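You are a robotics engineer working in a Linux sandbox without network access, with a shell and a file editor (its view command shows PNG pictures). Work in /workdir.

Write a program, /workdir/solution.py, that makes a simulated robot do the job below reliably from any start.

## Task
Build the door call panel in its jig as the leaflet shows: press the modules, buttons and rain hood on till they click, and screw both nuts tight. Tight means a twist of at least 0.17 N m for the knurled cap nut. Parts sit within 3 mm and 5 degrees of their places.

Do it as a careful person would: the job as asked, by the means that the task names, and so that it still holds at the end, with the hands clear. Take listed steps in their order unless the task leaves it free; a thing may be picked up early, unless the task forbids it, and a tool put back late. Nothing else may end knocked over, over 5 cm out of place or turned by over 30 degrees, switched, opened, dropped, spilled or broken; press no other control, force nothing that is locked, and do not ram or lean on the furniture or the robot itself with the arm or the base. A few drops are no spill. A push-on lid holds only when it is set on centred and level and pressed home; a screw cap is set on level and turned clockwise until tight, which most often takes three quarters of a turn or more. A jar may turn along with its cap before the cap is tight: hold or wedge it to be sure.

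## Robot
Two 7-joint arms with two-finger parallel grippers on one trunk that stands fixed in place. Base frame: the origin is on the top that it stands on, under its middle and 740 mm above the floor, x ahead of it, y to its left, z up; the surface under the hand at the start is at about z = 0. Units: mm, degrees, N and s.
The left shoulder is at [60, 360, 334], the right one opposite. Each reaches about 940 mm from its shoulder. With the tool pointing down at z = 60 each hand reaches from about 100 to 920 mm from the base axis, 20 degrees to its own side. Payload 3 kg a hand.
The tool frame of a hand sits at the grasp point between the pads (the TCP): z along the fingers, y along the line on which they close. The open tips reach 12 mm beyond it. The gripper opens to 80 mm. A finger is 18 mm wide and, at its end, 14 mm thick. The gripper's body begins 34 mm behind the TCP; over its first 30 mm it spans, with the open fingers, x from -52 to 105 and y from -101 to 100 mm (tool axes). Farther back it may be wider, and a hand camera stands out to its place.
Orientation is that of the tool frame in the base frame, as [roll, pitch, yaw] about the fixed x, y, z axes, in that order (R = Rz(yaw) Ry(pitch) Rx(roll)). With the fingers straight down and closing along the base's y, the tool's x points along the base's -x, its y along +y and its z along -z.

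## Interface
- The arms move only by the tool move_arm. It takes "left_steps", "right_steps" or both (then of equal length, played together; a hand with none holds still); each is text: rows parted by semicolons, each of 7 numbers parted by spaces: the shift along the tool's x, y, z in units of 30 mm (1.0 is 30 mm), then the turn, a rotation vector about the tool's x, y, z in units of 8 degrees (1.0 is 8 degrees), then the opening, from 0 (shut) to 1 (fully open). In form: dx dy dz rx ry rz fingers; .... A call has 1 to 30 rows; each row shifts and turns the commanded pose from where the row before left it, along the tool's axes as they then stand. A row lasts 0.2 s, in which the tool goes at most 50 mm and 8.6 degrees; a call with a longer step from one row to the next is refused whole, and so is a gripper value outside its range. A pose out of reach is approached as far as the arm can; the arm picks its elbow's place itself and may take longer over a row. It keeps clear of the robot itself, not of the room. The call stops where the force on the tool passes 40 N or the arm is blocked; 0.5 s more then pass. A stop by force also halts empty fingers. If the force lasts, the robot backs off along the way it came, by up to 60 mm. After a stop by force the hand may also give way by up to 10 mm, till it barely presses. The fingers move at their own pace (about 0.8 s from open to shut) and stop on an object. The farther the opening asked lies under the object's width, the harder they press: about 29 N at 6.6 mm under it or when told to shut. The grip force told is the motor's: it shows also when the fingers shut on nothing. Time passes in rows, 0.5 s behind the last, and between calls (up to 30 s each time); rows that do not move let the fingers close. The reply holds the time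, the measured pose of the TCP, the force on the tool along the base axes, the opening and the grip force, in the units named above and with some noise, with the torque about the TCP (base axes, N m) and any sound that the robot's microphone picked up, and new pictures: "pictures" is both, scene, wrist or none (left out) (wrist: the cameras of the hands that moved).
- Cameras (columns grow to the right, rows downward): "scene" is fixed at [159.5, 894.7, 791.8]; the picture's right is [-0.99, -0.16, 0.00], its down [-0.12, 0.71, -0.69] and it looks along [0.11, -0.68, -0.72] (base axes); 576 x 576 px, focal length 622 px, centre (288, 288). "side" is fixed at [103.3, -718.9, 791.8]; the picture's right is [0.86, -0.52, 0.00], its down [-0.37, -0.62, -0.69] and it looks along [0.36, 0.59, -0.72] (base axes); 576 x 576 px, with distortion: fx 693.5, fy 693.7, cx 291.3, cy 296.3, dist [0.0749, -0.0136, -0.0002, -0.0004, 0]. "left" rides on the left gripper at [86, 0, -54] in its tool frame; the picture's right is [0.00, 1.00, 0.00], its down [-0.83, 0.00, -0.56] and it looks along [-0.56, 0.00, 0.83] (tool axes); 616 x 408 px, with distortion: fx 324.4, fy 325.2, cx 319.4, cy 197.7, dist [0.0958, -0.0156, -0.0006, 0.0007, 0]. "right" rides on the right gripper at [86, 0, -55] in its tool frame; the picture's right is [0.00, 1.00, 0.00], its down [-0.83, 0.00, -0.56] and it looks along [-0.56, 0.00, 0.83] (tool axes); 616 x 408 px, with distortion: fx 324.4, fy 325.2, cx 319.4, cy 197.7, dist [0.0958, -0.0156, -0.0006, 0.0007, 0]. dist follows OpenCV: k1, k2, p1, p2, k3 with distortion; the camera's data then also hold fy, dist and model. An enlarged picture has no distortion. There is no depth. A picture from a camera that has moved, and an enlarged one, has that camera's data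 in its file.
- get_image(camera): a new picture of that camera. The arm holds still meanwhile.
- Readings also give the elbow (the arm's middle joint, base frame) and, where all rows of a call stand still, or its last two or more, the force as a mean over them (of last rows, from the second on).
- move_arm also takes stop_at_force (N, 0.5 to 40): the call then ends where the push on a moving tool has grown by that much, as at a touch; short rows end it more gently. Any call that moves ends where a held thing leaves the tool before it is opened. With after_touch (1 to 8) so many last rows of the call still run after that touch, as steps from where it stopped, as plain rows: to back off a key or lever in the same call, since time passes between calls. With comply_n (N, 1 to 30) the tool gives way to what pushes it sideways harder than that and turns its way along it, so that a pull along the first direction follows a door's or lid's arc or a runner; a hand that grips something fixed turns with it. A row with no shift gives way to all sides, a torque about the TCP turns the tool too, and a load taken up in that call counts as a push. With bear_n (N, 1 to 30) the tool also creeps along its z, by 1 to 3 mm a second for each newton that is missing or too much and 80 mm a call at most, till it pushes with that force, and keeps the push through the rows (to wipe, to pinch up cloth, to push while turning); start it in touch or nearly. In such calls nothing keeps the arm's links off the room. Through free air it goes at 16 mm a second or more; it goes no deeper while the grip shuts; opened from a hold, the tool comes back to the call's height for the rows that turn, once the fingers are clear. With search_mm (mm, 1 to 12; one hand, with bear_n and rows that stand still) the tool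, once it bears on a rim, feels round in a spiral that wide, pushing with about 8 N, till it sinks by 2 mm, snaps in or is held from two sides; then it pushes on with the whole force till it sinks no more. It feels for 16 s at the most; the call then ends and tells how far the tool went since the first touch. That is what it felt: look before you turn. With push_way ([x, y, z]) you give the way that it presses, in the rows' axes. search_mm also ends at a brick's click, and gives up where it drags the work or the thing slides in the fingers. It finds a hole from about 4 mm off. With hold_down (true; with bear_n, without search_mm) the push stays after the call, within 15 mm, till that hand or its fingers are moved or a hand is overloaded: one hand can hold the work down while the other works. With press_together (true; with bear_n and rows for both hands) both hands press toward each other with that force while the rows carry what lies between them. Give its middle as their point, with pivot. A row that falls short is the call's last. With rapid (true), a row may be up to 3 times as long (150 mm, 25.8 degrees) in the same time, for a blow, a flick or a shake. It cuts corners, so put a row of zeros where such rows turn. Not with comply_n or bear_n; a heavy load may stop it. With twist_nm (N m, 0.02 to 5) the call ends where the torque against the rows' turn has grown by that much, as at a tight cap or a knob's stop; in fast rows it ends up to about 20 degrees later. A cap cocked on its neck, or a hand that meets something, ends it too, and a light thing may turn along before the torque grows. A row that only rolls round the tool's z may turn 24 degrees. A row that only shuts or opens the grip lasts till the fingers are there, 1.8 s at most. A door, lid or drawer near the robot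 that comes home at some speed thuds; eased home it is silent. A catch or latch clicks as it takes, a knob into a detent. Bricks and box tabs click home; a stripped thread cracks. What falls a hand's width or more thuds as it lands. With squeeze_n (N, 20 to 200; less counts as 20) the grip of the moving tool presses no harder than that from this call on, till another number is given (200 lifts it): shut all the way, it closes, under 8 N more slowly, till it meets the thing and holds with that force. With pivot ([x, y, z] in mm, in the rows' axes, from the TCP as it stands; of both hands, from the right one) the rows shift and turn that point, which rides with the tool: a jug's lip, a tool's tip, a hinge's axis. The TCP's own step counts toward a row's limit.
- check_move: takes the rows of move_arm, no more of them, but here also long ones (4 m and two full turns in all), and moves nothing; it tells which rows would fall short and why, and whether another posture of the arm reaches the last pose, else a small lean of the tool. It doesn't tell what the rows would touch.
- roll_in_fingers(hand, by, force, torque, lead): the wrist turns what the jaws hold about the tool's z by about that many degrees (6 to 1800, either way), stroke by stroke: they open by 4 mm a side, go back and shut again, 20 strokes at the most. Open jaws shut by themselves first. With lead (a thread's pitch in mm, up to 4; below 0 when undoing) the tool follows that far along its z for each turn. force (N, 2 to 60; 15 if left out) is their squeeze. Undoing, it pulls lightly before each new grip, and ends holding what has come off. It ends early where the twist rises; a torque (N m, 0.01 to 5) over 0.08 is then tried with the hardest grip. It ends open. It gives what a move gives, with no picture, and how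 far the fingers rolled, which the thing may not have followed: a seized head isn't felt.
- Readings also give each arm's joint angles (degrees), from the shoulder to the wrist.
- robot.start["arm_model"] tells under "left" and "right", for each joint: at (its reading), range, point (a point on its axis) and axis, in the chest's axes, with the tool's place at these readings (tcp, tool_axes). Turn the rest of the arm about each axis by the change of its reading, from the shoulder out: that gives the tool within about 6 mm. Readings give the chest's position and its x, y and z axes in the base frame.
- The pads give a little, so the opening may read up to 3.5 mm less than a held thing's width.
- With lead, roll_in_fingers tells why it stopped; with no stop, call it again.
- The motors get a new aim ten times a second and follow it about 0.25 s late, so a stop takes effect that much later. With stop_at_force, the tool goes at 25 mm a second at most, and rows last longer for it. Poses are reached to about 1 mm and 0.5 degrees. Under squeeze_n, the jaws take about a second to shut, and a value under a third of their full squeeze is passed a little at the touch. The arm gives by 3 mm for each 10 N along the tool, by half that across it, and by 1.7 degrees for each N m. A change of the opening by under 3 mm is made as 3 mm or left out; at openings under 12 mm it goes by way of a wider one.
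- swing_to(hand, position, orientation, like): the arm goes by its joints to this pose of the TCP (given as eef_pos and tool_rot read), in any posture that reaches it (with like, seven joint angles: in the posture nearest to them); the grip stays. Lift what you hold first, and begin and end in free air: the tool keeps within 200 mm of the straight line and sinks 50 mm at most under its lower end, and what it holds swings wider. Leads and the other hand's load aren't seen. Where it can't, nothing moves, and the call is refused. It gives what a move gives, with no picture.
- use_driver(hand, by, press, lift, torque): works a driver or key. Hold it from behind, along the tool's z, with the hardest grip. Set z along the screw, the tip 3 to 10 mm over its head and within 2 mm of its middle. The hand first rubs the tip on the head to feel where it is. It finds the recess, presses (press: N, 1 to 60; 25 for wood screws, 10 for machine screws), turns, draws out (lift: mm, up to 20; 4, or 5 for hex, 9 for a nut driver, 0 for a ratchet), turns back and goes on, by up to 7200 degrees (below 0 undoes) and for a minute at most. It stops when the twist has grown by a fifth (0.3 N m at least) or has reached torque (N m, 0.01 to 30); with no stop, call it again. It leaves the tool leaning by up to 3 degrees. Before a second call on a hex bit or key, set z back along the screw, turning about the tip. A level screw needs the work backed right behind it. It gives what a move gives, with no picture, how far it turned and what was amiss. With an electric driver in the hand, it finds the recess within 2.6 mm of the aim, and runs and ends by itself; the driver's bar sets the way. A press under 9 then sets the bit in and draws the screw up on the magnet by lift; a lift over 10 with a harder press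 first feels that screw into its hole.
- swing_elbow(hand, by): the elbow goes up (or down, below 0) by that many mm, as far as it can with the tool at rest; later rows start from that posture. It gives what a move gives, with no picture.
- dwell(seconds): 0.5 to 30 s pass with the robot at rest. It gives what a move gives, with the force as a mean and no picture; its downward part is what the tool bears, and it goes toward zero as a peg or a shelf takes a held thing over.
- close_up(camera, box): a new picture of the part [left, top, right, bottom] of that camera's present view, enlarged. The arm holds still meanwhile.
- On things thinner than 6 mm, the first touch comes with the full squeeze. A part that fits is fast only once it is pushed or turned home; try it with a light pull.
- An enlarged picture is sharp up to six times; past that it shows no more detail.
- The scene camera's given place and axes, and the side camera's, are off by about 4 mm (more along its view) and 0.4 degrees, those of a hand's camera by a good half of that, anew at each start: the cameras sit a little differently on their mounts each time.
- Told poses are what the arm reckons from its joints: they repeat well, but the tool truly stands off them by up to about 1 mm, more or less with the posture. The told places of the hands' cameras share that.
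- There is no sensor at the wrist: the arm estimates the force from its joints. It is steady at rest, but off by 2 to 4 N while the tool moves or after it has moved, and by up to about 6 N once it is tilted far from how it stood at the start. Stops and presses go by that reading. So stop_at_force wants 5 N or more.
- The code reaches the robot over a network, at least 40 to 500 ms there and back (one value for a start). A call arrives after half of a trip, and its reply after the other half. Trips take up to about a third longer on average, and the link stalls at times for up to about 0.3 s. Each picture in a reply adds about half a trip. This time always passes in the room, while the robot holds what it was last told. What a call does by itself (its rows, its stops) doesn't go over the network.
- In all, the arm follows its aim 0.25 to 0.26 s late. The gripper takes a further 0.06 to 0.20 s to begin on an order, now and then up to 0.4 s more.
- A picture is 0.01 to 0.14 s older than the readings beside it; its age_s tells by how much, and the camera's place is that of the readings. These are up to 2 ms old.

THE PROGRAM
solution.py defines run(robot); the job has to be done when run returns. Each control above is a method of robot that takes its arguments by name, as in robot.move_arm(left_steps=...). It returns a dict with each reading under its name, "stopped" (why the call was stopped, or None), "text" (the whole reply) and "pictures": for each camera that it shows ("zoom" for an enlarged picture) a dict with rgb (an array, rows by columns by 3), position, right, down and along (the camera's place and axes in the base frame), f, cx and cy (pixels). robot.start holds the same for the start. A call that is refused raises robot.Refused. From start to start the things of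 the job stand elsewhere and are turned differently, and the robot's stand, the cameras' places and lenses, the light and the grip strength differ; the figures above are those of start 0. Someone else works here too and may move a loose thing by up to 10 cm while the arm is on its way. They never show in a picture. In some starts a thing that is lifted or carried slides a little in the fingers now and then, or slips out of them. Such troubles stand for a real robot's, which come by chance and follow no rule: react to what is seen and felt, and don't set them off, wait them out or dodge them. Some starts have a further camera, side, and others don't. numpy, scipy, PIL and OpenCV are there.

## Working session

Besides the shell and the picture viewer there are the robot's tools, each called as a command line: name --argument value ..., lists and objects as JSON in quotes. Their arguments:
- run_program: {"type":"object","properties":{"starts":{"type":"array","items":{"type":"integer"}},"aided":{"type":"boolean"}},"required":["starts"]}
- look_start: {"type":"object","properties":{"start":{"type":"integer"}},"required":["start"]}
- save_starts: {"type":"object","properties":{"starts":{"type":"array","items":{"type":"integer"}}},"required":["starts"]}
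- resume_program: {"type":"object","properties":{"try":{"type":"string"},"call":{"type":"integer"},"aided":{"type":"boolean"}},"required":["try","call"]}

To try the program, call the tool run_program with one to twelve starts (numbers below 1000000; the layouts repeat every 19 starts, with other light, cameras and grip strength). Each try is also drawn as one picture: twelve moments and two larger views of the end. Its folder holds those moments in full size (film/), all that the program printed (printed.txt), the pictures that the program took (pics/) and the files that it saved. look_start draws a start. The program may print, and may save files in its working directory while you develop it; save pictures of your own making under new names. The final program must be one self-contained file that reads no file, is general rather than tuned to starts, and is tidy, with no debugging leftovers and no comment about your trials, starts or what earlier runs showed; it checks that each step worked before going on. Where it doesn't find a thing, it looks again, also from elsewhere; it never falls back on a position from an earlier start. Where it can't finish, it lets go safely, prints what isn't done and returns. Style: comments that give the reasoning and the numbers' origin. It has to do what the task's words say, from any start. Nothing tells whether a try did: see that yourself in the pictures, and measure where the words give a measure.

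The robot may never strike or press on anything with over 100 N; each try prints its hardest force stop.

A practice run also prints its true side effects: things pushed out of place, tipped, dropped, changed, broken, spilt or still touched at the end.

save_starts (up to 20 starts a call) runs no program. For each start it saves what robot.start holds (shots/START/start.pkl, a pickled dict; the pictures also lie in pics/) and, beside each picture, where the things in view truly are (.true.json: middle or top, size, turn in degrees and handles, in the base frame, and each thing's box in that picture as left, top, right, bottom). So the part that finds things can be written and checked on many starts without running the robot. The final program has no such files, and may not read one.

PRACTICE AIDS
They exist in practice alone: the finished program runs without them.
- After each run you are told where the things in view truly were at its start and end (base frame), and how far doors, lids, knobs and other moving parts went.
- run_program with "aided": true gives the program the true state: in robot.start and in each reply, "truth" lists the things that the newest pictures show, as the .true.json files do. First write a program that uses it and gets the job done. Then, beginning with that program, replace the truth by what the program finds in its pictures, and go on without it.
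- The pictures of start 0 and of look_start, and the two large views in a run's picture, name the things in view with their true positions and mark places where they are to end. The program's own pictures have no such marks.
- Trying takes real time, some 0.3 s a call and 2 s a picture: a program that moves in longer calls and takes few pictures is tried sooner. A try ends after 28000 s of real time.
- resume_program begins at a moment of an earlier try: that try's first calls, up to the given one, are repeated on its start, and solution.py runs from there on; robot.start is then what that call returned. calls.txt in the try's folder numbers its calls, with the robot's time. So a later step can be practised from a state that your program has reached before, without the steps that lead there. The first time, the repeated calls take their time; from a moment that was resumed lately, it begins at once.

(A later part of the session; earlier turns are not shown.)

```bash
cd /workdir; cat src/65_grasp.py tools/dbg.py; ls runs/027_start18 | head -40
```

```text
# ---------------------------------------------------------------------------------------------
# Choosing the arm, the grasp, and a spot for a change of grip. Costs add up; 1 is a mild drawback.
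# ---------------------------------------------------------------------------------------------

JAW_ROOM = 8        # how much wider than a part the fingers come and go
MOST_LEAN = 45      # beyond it the gripper's body meets the table

Grasps = collections.namedtuple('Grasps', 'poses widths costs ways')
# The part is let go at the target and comes to rest at the result, which is None for its seat.
Move = collections.namedtuple('Move', 'cost arm grasp width target result')
NO_MOVE = Move(np.inf, *[None] * 5)


@functools.lru_cache(maxsize=None)
def grasps(shape):
    """Every way to pinch a shape, as poses of the tool in its frame; `ways` numbers their turns."""
    pad = np.array([(x, 0, z) for x in np.linspace(-8, 8, 9) for z in np.linspace(-5, 11, 9)])
    rows, flips = [], (np.eye(4), turn(z=180))
    turns = shape.symmetries[:(len(shape.symmetries) + 1) // 2]     # the flips give the other half
    for way, (S, (axis, box, offsets, cost), lean) in enumerate(
            itertools.product(turns, shape.pinches, range(0, 360, 15))):
        onto_axis = turn(x=90 * (axis == 'z'), z=90 * (axis == 'x'))
        frame = S @ shift(*box.mean(0)) @ onto_axis
        half = np.abs((box[1] - box[0]) @ onto_axis[:3, :3]) / 2
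        R = turn(y=lean) @ DOWN
        back = -R[:3, 2]
        for offset in offsets:
            # The fingers come along a ray through this point, and reach so deep past the surface.
            point = offset * np.eye(3)[np.abs(R[:3, 0]).argmax()]
            surface = ((half - np.sign(back) * point) / (np.abs(back) + 1e-9)).min()
            for depth in range(4, 20, 2):
                T = shift(*(point + back * (surface + TIP - depth))) @ R
                share = (np.abs(apply(T, pad)) <= half).all(1).mean()     # of the pad, that bears
                if share > 0.15:
                    total = cost + 4 * (1 - share) ** 2 + 2 * abs(offset) / shape.size[:2].max()
                    rows += [(frame @ T @ F, 2 * half[1], total, 2 * way + i) for i, F in enumerate(flips)]
    return Grasps(*map(np.array, zip(*rows)))


def lean_costs(tools, most):
    """The fingers have to close about level, and should point about straight down."""
    lean = np.degrees(np.arccos(-tools[:, 2, 2].clip(-1, 1)))
    return np.where((lean > most + 3) | (np.abs(tools[:, 2, 1]) > 0.2), np.inf, (lean / most) ** 2)


def screwed(stud, angle):
    """A clockwise turn about a stud's axis."""
    return stud @ turn(z=-angle) @ inverse(stud)


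class Planner:
    def __init__(self, room, arms):
        self.room, self.arms = room, arms
        self.failures = []      # (arm, tool pose) where something went wrong
        self.at = None          # the same for where the work is going on
        self.obstacles, self.rated = None, {}       # kept while one plan is made

    def room_costs(self, thing, pose, wanted, picking):
        """What the wanted grasps cost on a thing at a pose, where the hand has under 5 mm of room."""
        G = grasps(thing.shape)
        costs = self.rated.setdefault((pose.tobytes(), picking), np.full(len(wanted), np.nan))
        wanted = wanted & np.isnan(costs)
        obstacles = self.obstacles
        if picking:
            obstacles = np.vstack([obstacles, spheres(apply(pose, thing.shape.bulk), 0)])
        for width in np.unique(G.widths[wanted]):
            index = np.flatnonzero(wanted & (G.widths == width))
            boxes = hand_boxes(width + JAW_ROOM) if picking else hand_boxes(width, JAW_ROOM)
            # The gripper's body is known less well than its fingers.
            gaps = np.minimum(*[self.room.box_gaps(part, pose @ G.poses[index], obstacles, 0, 5)
                                for part in (boxes[:6], boxes[6:] + (-3, 3))])
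            costs[index] = np.where(gaps < 0.8, np.inf, (5 - gaps) ** 2 / 6)
        return np.nan_to_num(costs, nan=np.inf, posinf=np.inf)

    def reach_costs(self, arm, tools, stud=None):
        """What the postures cost. A nut needs a good first turn on its stud before it is let go."""
        q, costs = arm.postures(tools)
        free = np.isfinite(costs)
        for angle in () if stud is None else (30, 60, 90, 120):
            further, cost = arm.postures(screwed(stud, angle) @ tools)
            free &= np.isfinite(cost) & (np.abs(further - q).max(1) < angle + 40)
            costs += np.where(free, cost / 6, 180 / angle)
        for other, T in filter(None, self.failures):
            off = inverse(T) @ tools
            near = (np.linalg.norm(off[:, :3, 3], axis=1) < 30) & (np.trace(off, axis1=1, axis2=2) > 3.9)
            costs += 1.5 * (near & (other is arm))
        return costs

    def moves(self, thing, pose, ends, most_lean, stud=None):
        """The ways for one arm to take a thing from a pose to some (target, result), best first."""
        G, targets = grasps(thing.shape), np.array([target for target, _ in ends])
        leans = np.array([lean_costs(T @ G.poses, most_lean) for T in targets])
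        picks = G.costs + lean_costs(pose @ G.poses, MOST_LEAN)
        picks[np.isinf(leans).all(0)] = np.inf
        picks += self.room_costs(thing, pose, np.isfinite(picks), True)
        rows = []
        for t, T in enumerate(targets):
            costs = picks + leans[t]
            costs += self.room_costs(thing, T, np.isfinite(costs), False)
            for way in np.unique(G.ways[np.isfinite(costs)]):
                g = np.where(G.ways == way, costs, np.inf).argmin()
                rows.append((costs[g], g, t))
        if not rows:
            return []
        costs, g, t = map(np.array, zip(*rows))
        found, (unique, spread) = [], np.unique(g, return_inverse=True)
        for arm in self.arms:
            totals = costs + self.reach_costs(arm, pose @ G.poses[unique])[spread]
            index = np.flatnonzero(np.isfinite(totals))
            if not len(index):
                continue
            totals[index] += self.reach_costs(arm, targets[t[index]] @ G.poses[g[index]], stud)
            found += [Move(totals[i], arm, G.poses[g[i]], G.widths[g[i]], *ends[t[i]])
                      for i in np.flatnonzero(np.isfinite(totals))]
        return sorted(found, key=lambda move: move.cost)

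    def to_seat(self, thing, pose, seat):
        ends = [(seat @ S, None) for S in thing.shape.symmetries]
        return next(iter(self.moves(thing, pose, ends, 30, seat if thing.kind == 'nut' else None)), NO_MOVE)

    def spots(self, pose, seat):
        """Free spots on the mat, apart from each other, the handiest first."""
        cells = GROUND[::4, ::4].reshape(-1, 3)
        cells = cells[((cells[:, :2] > self.room.mat[0] + 120) & (cells[:, :2] < self.room.mat[1] - 120)).all(1)]
        obstacles = np.vstack([self.obstacles, self.arms[0].body()])
        obstacles = obstacles[obstacles[:, 2] < 200]
        free = cKDTree(obstacles[obstacles[:, 3] == 0, :2]).query(cells[:, :2])[0]
        for x, y, _, radius in obstacles[obstacles[:, 3] > 0]:
            free = np.minimum(free, np.hypot(*(cells[:, :2] - (x, y)).T) - radius)

        def stretch(arm, points):
            """With the tool down an arm reaches from 300 to 790 mm round its base."""
            way = np.linalg.norm((points - arm.chain.shoulder)[..., :2], axis=-1)
            return np.square(np.maximum(np.abs(way - 540) - 100, 0) / 100)

        costs = np.maximum(90 - free, 0) / 20 + np.linalg.norm(cells - pose[:3, 3], axis=1) / 300
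        for end in (pose[:3, 3], seat[:3, 3]):
            costs += np.min([stretch(arm, cells) + stretch(arm, end) for arm in self.arms], axis=0)
        costs[free < 40] = np.inf
        while np.isfinite(costs).any():
            spot = cells[costs.argmin()]
            yield spot
            costs[np.linalg.norm(cells - spot, axis=1) < 70] = np.inf

    def to_table(self, thing, pose, spot, rest):
        """The best moves that lay a thing down at a spot, one for each way that it may face.

        A small part that has to be turned over may be set down 15 degrees short, on one edge; it
        tips back only from 35 degrees on, so it falls into place as the fingers open.
        """
        shape, ends = thing.shape, []
        level = np.array([on_table(*spot[:2], yaw) @ rest for yaw in range(0, 360, 30)])
        gaps = self.room.box_gaps(shape.bounds, level, self.obstacles, -99, 15)
        tilts = [np.eye(4)]
        if abs(pose[2, :3] @ rest[2, :3]) < 0.5 and not shape.is_long:
            tilts.append(turn(*(15 * np.cross(pose[2, :3], rest[2, :3]))))
        for result, tilt in itertools.product(level[gaps >= 15], tilts):
            edge = shape.corners[apply(result @ tilt, shape.corners)[:, 2].argmin()]
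            edge = edge + (shape.middle - edge) * np.abs(rotvec(tilt)) / 15
            ends.append((result @ shift(*edge) @ tilt @ shift(*-edge), result))
        best = {}
        for move in self.moves(thing, pose, ends, MOST_LEAN) if ends else []:
            best.setdefault(move.result.tobytes(), move)
        return list(best.values())

    def plan(self, thing, seat):
        self.obstacles, self.rated = self.room.obstacles([thing]), {}
        return self.best_move(thing, thing.pose, seat, True)

    def best_move(self, thing, pose, seat, detours):
        """The next move that brings a part nearer to its seat, at the cost of all that remain.

        That is straight to the seat, or upright onto the table for a new grip. Where it is hemmed
        in or upside down, it first has to be laid somewhere else, or on its side.
        """
        best = self.to_seat(thing, pose, seat)
        if best.cost < 5:
            return best
        upright, *others = thing.shape.rests
        for count, spot in enumerate(itertools.islice(self.spots(pose, seat), 10)):
            if count > 1 and best.arm or count > 3 and not seen:
                break
            moves = self.to_table(thing, pose, spot, upright)
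            seen = moves or count and seen
            for move in moves[:2]:
                cost = move.cost + 2 + self.to_seat(thing, move.result, seat).cost
                best = move._replace(cost=cost) if cost < best.cost else best
        if best.arm or not detours:
            return best
        for spot in itertools.islice(self.spots(pose, seat), 5):
            moves = [move for rest in others if rest[2, 2] > -0.5
                     for move in self.to_table(thing, pose, spot, rest)]
            for move in sorted(moves, key=lambda move: move.cost)[:3]:
                onward = self.best_move(thing, move.result, seat, False)
                if onward.arm:
                    return move._replace(cost=move.cost + 2 + onward.cost)
        return best


# ---- development logging ----
import os, sys, time
np.set_printoptions(precision=2, suppress=True, linewidth=200)
_S = dict(n=0, t=0.0, calls=0, robot=None, truth=None)
_LOG = open('log.txt', 'w', buffering=1)
def log(*a): print('%4d %6.1f' % (_S['calls'], _S['t']), *a, file=_LOG)
def ypr(T): return ' '.join('%.1f' % v for v in np.r_[T[:3, 3], Rotation.from_matrix(T[:3, :3]).as_euler('xyz', degrees=True)])
def vec(v): return '[' + ' '.join('%.2f' % x for x in v) + ']'
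def _wrap(owner, name, after):
    old = owner[name] if isinstance(owner, dict) else getattr(owner, name)
    def new(*a, **k):
        r = old(*a, **k); after(r, *a, **k); return r
    owner.__setitem__(name, new) if isinstance(owner, dict) else setattr(owner, name, new)
def _save(view, items, tag):
    im = view.rgb.copy()
    for shape, T in items:
        for u, v in view.project(apply(T, shape.points[view.visible(shape, T)])):
            cv2.circle(im, (int(u * 16), int(v * 16)), 10, (255, 0, 255), -1, cv2.LINE_AA, 4)
    name = 'o%04d_%s.jpg' % (_S['calls'], tag); cv2.imwrite(name, im[..., ::-1], [cv2.IMWRITE_JPEG_QUALITY, 88])
def _kind(shape): return next((k for k, s in SHAPES.items() if s is shape), 'panel')
def _fit(r, shape, guess, views, freedom, axes=np.eye(4)):
    f = sys._getframe(2); who = f.f_code.co_name
    if who == 'confirm': return
    d = difference(guess, r[0]); R = axes[:3, :3]
    log('  fit', who, _kind(shape), 'sup %.2f' % r[1], 'by', vec(np.r_[d[:3] @ R, d[3:] @ R]), '' if who in ('view_load', 'fit_mount') else ypr(r[0]))
    _save(views[0], [(shape, r[0])], who + '_' + _kind(shape))
_wrap(globals(), 'fit_pose', _fit)
def _confirm(r, view, shape, guess):
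    if sys._getframe(2).f_code.co_name == 'identify': return
    log('  confirm', _kind(shape), 'score %.2f' % r[0], 'by', vec(difference(guess, r[1])), ypr(r[1])); _save(view, [(shape, r[1])], 'confirm_' + _kind(shape))
_wrap(globals(), 'confirm', _confirm)
def _identify(r, view, kinds, spots, pitch, *a):
    second = next((e for e in r if e[1] != r[0][1]), None) if r else None
    log('  identify', len(spots), '%.2f %s %s' % (r[0][0], r[0][1], ypr(r[0][2])) if r else list(kinds), '| %.2f %s' % second[:2] if second else '')
    if r and (pitch < 10 or r[0][0] > .4): _save(view, [(SHAPES[r[0][1]], r[0][2])], 'id_' + r[0][1])
_wrap(globals(), 'identify', _identify)
def _lean(T): return round(math.copysign(math.degrees(math.acos(min(1, -T[2, 2]))), T[2, 0]))
def _plan(m, self, thing, seat):
    log('PLAN', thing.kind, 'cpu %.0f' % time.process_time(), *([] if m.arm is None else [m.arm.name, 'cost %.1f w %.0f lean %d/%d' % (m.cost, m.width, _lean(thing.pose @ m.grasp), _lean(m.target @ m.grasp)), 'G', ypr(m.grasp), '->', 'seat' if m.result is None else ypr(m.result)]))
_wrap(Planner, 'plan', _plan)
_wrap(Job, 'lower', lambda r, self, arm, target: log('  lower %.2f' % r, 'off', vec(difference(target @ arm.load.grasp, arm.pose))))
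_note = Arm.note
def note(self, reply):
    _S['t'] = reply['time']
    extra = [l[:130] for l in reply['text'].split('\n') if not l.startswith(('left_', 'right_', 'chest', 'time', 'stops so')) and 'joints allow' not in l and 'changed by as much' not in l]
    f = sys._getframe(2); who = f.f_code.co_name
    if extra or reply['stopped'] or who == 'grip' and self.gap == 0 and f.f_back.f_code.co_name != 'screw':
        n = self.name
        log('   ', who, n[0], 'z %.1f' % reply[n + '_eef_pos'][2], 'F', reply[n + '_contact_force'], 'M', reply[n + '_moment'], 'o', reply[n + '_opening'], reply[n + '_grip_force'], 'STOP' if reply['stopped'] else '', *extra)
    _note(self, reply)
Arm.note = note
def _ti(self, *a): Exception.__init__(self, *a); log('TROUBLE', *a)
Trouble.__init__ = _ti
class Spy:
    def __init__(self, robot): self._r = robot
    def __getattr__(self, k):
        v = getattr(self._r, k)
        if k in ('start', 'Refused'): return v
        def call(**kw):
            _S['calls'] += 1
            r = v(**kw)
            if r.get('truth'): _S['truth'] = r['truth']
            return r
        return call
def _truth(r, self, arm, part, *a):
    for t in _S['truth'] or []:
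        if part.kind in t['name'] and norm(np.array(t['centre']) - part.middle) < 30: log('  truth', t['name'], t['centre'], t['yaw'], t.get('tilt'), 'mine', vec(part.middle), '%.1f' % heading(part.pose[:3, 0]))
_wrap(Job, 'check_seat', _truth)
_run = run
def run(robot):
    _run(Spy(robot)); log('END cpu %.0f' % time.process_time())
calls.txt
film
film.png
log.txt
o0011_fit_mount_panel.jpg
o0030_fit_mount_panel.jpg
o0037_chart_mat_leaflet.jpg
o0037_id_backplate.jpg
o0037_id_board.jpg
o0037_id_fascia.jpg
o0037_id_jig.jpg
o0043_id_speaker.jpg
o0044_id_blue.jpg
o0045_id_nut.jpg
o0046_id_reader.jpg
o0047_id_red.jpg
o0048_id_camera.jpg
o0049_id_green.jpg
o0050_id_hood.jpg
o0051_id_blue.jpg
o0052_id_nut.jpg
o0053_id_nut.jpg
o0054_id_nut.jpg
o0060_id_nut.jpg
o0061_id_yellow.jpg
o0077_view_seat_panel.jpg
o0080_confirm_backplate.jpg
o0097_id_backplate.jpg
o0107_view_seat_panel.jpg
o0113_confirm_backplate.jpg
o0124_view_load_backplate.jpg
o0129_view_load_backplate.jpg
o0136_check_seat_backplate.jpg
o0136_view_seat_panel.jpg
o0144_id_backplate.jpg
o0149_id_backplate.jpg
o0154_id_backplate.jpg
o0159_id_backplate.jpg
o0164_id_backplate.jpg
o0169_id_backplate.jpg
```

```bash
cd /workdir; cat tools/mont.py; cd runs/027_start18; python3 -c "
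import cv2, numpy as np
fs=['o0077_view_seat_panel.jpg','o0080_confirm_backplate.jpg','o0107_view_seat_panel.jpg','o0113_confirm_backplate.jpg','o0124_view_load_backplate.jpg','o0136_check_seat_backplate.jpg']
ims=[cv2.imread(f) for f in fs]
print([i.shape for i in ims])
ims=[cv2.resize(i,(770,510)) for i in ims]
cv2.imwrite('/workdir/view/m.png',np.vstack([np.hstack(ims[i:i+2]) for i in (0,2,4)]))
"; cat printed.txt | head -20
```

```text
import sys, numpy as np
from PIL import Image
def mont(files, out, cols, scale=1.0):
    ims=[Image.open(f).convert('RGB') for f in files]
    ims=[i.resize((int(i.width*scale),int(i.height*scale)),Image.LANCZOS) for i in ims]
    w=max(i.width for i in ims); h=max(i.height for i in ims)
    rows=(len(ims)+cols-1)//cols
    M=Image.new('RGB',(w*cols,h*rows))
    for k,i in enumerate(ims): M.paste(i,((k%cols)*w,(k//cols)*h))
    M.save(out)
if __name__=='__main__':
    mont(sys.argv[4:],sys.argv[1],int(sys.argv[2]),float(sys.argv[3]))
[(411, 616, 3), (411, 616, 3), (411, 616, 3), (411, 616, 3), (411, 616, 3), (411, 616, 3)]
Trying again: the backplate is not where it was.
Trying again: the backplate does not sit on its seat.
Trying again: no way is found to move the backplate.
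Trying again: no way is found to move the backplate.
Trying again: no way is found to move the backplate.
Trying again: no way is found to move the backplate.
Trying again: no way is found to move the backplate.
Trying again: no way is found to move the backplate.
Trying again: no way is found to move the backplate.
Trying again: no way is found to move the backplate.
Trying again: no way is found to move the backplate.
Trying again: no way is found to move the backplate.
Trying again: no way is found to move the backplate.
Trying again: no way is found to move the backplate.
Giving up: the backplate could not be fitted.
Not done: backplate, board, camera, speaker, red, yellow, green, blue, reader, fascia, nut, nut, hood.
```

View /workdir/view/m.png

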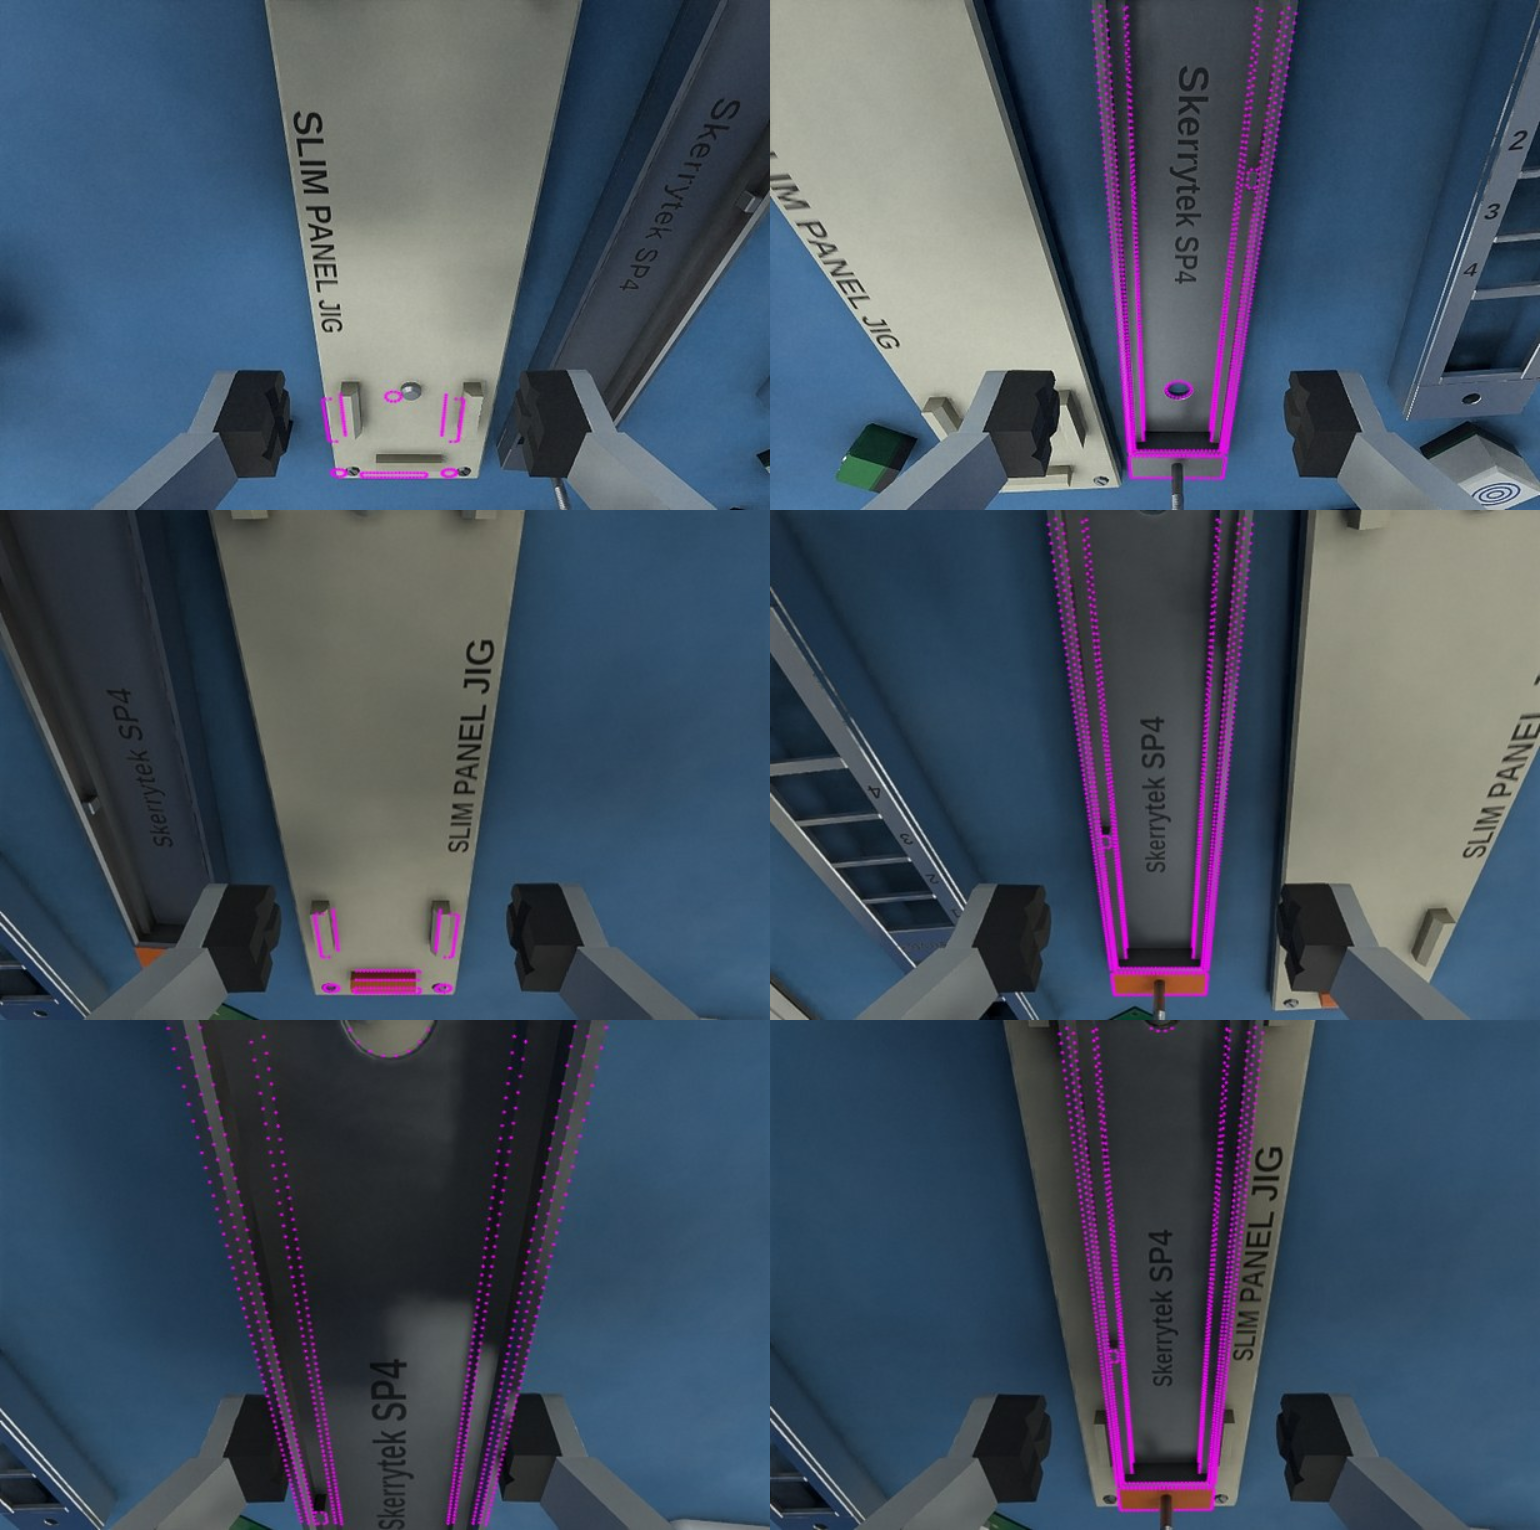

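```bash
cd /workdir; ls -la --time-style=full-iso runs/027_start18/{o0011*,o0199*,log.txt,printed.txt}; tail -3 runs/027_start18/calls.txt | cut -c1-200; cat src/50_chain.py; cat tools/mk2.sh
```

```text
-rw-r--r-- 1 agent agent  7072 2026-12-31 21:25:39.678535239 +0000 runs/027_start18/log.txt
-rw-r--r-- 1 agent agent 40139 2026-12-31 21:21:18.013755938 +0000 runs/027_start18/o0011_fit_mount_panel.jpg
-rw-r--r-- 1 agent agent 33601 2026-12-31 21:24:50.641442387 +0000 runs/027_start18/o0199_id_backplate.jpg
-rw-r--r-- 1 agent agent   888 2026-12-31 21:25:39.678535239 +0000 runs/027_start18/printed.txt
231 413.2 s swing_to
232 415.3 s swing_to
233 415.5 s close_up


# ---------------------------------------------------------------------------------------------
# The robot's kinematics and bulk. Obstacles are rows of (x, y, z, radius).
# ---------------------------------------------------------------------------------------------

DOWN = turn(y=180)      # fingers down, closing along y
TIP = 12.0              # how far the fingertips reach beyond the TCP


def spheres(points, radius):
    points = np.asarray(points, float)
    return np.concatenate([points, np.broadcast_to(radius, points.shape[:-1])[..., None]], -1)


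def hand_boxes(gap, stroke=0.0):
    """The hand as boxes in the tool frame, n x 3 x (low, high). The first six are the fingers,
    on their way from a gap to one that is wider by the stroke; the last is the wrist."""
    g, h = gap / 2, (gap + stroke) / 2
    finger = [(9, h + 14, -6, TIP), (10.5, h + 20, -12, -6), (11, h + 27, -34, -12)]
    boxes = [[(-x, x), sorted((g * side, y * side)), (z0, z1)]
             for x, y, z0, z1 in finger for side in (-1, 1)]
    return np.array(boxes + [
        [(-20, 20), (-102, 102), (-100, -34)], [(-32, 32), (-82, 82), (-100, -60)],     # body
        [(0, 108), (-22, 22), (-90, -60)], [(77, 98), (-22, 22), (-60, -47)],           # camera
        [(-53, 0), (-16, 16), (-80, -42)], [(-50, 50), (-50, 50), (-170, -100)]])       # plug, wrist


def box_corners(boxes):
    return np.array([corner for box in boxes for corner in itertools.product(*box)])


def box_distance(boxes, points):
    """Distance of each point from the nearest box; 0 inside one."""
    outside = np.abs(points[..., None, :] - boxes.mean(2)) - np.ptp(boxes, axis=2) / 2
    return np.sqrt(np.square(np.maximum(outside, 0)).sum(-1).min(-1))


def sphere_gap(own, others):
    """The least gap between each set of own spheres (n x m x 4) and the others (k x 4)."""
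    if not len(others):
        return np.full(len(own), np.inf)
    gaps = cdist(own[..., :3].reshape(-1, 3), others[:, :3]) - others[:, 3]
    return (gaps.min(1).reshape(own.shape[:2]) - own[..., 3]).min(1)


class Chain:
    """One arm, built from robot.start['arm_model']. All methods take many postures at once."""

    def __init__(self, model, chest):
        self.at = np.array(model['at'])
        self.low, self.high = np.array(model['range']).T
        self.points = np.array(model['point']) + chest
        self.axes = np.array(model['axis']) / np.linalg.norm(model['axis'], axis=1)[:, None]
        self.tool = shift(*(np.array(model['tcp']) + chest))
        self.tool[:3, :3] = Rotation.from_matrix(np.array(model['tool_axes']).T).as_matrix()
        self.shoulder = self.points[0]
        self.cross = np.cross(np.eye(3), self.axes[:, None])

    def forward(self, q):
        """Tool poses, and the joints' points and axes."""
        angle = np.radians(np.atleast_2d(q) - self.at)[..., None, None]
        T = np.tile(np.eye(4), (len(angle), 1, 1))
        R, p = T[:, :3, :3], T[:, :3, 3]
        points, axes = [], []
        for i, K in enumerate(self.cross):
            points.append(R @ self.points[i] + p)
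            axes.append(R @ self.axes[i])
            R = R @ (np.eye(3) + np.sin(angle[:, i]) * K + (1 - np.cos(angle[:, i])) * K @ K)
            p = points[-1] - R @ self.points[i]
        T[:, :3, :3], T[:, :3, 3] = R, p
        return T @ self.tool, np.stack(points, 1), np.stack(axes, 1)

    def solve(self, targets, seeds, free=False):
        """Damped Newton steps from the seeds; gives the postures and which reach their target.

        The third joint keeps its value, which settles the elbow; with `free` all seven move as
        little as they can, as they do under move_arm. The last joint may wind without end here.
        """
        low, high = np.r_[self.low[:6] + 3, -np.inf], np.r_[self.high[:6] - 3, np.inf]
        q = np.array(seeds, float, ndmin=2)
        for _ in range(25):
            T, points, axes = self.forward(q)
            # A turn is weighed as the way it makes 250 mm out, about the hand's length.
            error = np.hstack([targets[..., :3, 3] - T[:, :3, 3], 250 * Rotation.from_matrix(
                targets[..., :3, :3] @ T[:, :3, :3].transpose(0, 2, 1)).as_rotvec()])
            miss = np.linalg.norm(error, axis=1)
            if miss.max() < 0.3:
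                break
            J = np.concatenate([np.cross(axes, T[:, None, :3, 3] - points), 250 * axes], 2)
            J[:, 2] *= free
            step = J @ np.linalg.solve(J.transpose(0, 2, 1) @ J + 30 * np.eye(6), error[..., None])
            step = np.degrees(step[..., 0])
            step /= np.maximum(np.abs(step).max(1, keepdims=True) / 30, 1)
            q = np.clip(q + step, low, high)
        return q, miss < 1.0

    def natural(self, targets, elbow=0.0):
        """Postures with the elbow up and the wrist unflipped, and which of them exist."""
        wrist = targets[:, :3, 3] - 210 * targets[:, :3, 2] - self.shoulder
        q = np.tile([0.0, 10, elbow, 125, 0, 45, 0], (len(targets), 1))
        q[:, 0] = np.degrees(np.arctan2(wrist[:, 1], wrist[:, 0])) * self.axes[0, 2] - elbow
        T, _, axes = self.forward(q)
        rest = Rotation.from_matrix(targets[:, :3, :3] @ T[:, :3, :3].transpose(0, 2, 1)).as_quat()
        q[:, 6] = 2 * np.degrees(np.arctan2((rest[:, :3] * axes[:, 6]).sum(1), rest[:, 3]))
        q, reached = self.solve(targets, q)
        middle = (self.low[6] + self.high[6]) / 2
        q[:, 6] = (q[:, 6] - middle + 180) % 360 - 180 + middle
        return q, reached & (self.slack(q) > 2) & (np.abs(q[:, 4]) < 125)

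    def slack(self, q):
        """Degrees to the nearest joint's end."""
        return np.minimum(q - self.low, self.high - q).min(-1)

    def links(self, q):
        """Spheres round the shoulder and upper arm (first 5), elbow, forearm and wrist."""
        T, points, axes = self.forward(q)
        shoulder, upper, elbow, wrist = (points[:, i] for i in (1, 2, 3, 5))
        tcp, back = T[:, :3, 3], -T[:, :3, 2]
        # The forearm passes the wrist on one side, along the sixth axis.
        centres, radii = zip(
            (shoulder - 78 * axes[:, 1], 54), (shoulder + 78 * axes[:, 1], 54),
            *[(shoulder + t * (upper - shoulder), 62) for t in (0.25, 0.5, 0.75)],
            (elbow - 50 * axes[:, 3], 62), (elbow + 50 * axes[:, 3], 62),
            *[(elbow + t * (wrist - elbow) + side * axes[:, 5], radius)
              for t, side, radius in ((0.4, 0, 62), (0.7, 60, 42), (1, 82, 48), (1, 0, 55))],
            *[(tcp + way * back, radius) for way, radius in ((237, 49), (190, 52), (130, 44))])
        return spheres(np.stack(centres, 1), np.array(radii))
#!/bin/sh
cd /workdir; cat src/[1-7]*.py "$@" > solution.py
```

```bash
cd /workdir; for d in runs/023_* runs/024_*; do echo $d $(ls -l --time-style=+%T -tr $d | sed -n 2p | awk '{print $6}') $(ls -l --time-style=+%T -t $d | sed -n 2p | awk '{print $6}') $(wc -l < $d/calls.txt) $(grep -c close_up $d/calls.txt); done; du -sh runs; df -h /workdir | tail -1
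```

```text
runs/023_start1009 00:00:00 19:55:06 47 18
runs/023_start1010 00:00:00 19:54:51 49 18
runs/023_start1011 00:00:00 19:55:15 52 18
runs/023_start1012 00:00:00 19:55:12 48 18
runs/023_start1013 00:00:00 19:54:56 50 18
runs/023_start1014 00:00:00 19:54:56 51 18
runs/023_start1015 00:00:00 19:54:58 49 18
runs/023_start1016 00:00:00 19:55:18 50 18
runs/023_start1017 00:00:00 19:55:06 49 18
runs/023_start1018 00:00:00 19:55:17 50 18
runs/023_start1019 00:00:00 19:55:05 50 18
runs/023_start1020 00:00:00 19:55:20 50 18
runs/024_start1021 00:00:00 19:57:09 50 18
runs/024_start1022 00:00:00 19:57:14 49 18
runs/024_start1023 00:00:00 19:57:11 49 18
runs/024_start1024 00:00:00 19:57:12 52 18
runs/024_start1025 00:00:00 19:57:03 47 18
648M	runs
/dev/vda        252G  2.2G   79G   3% /
```

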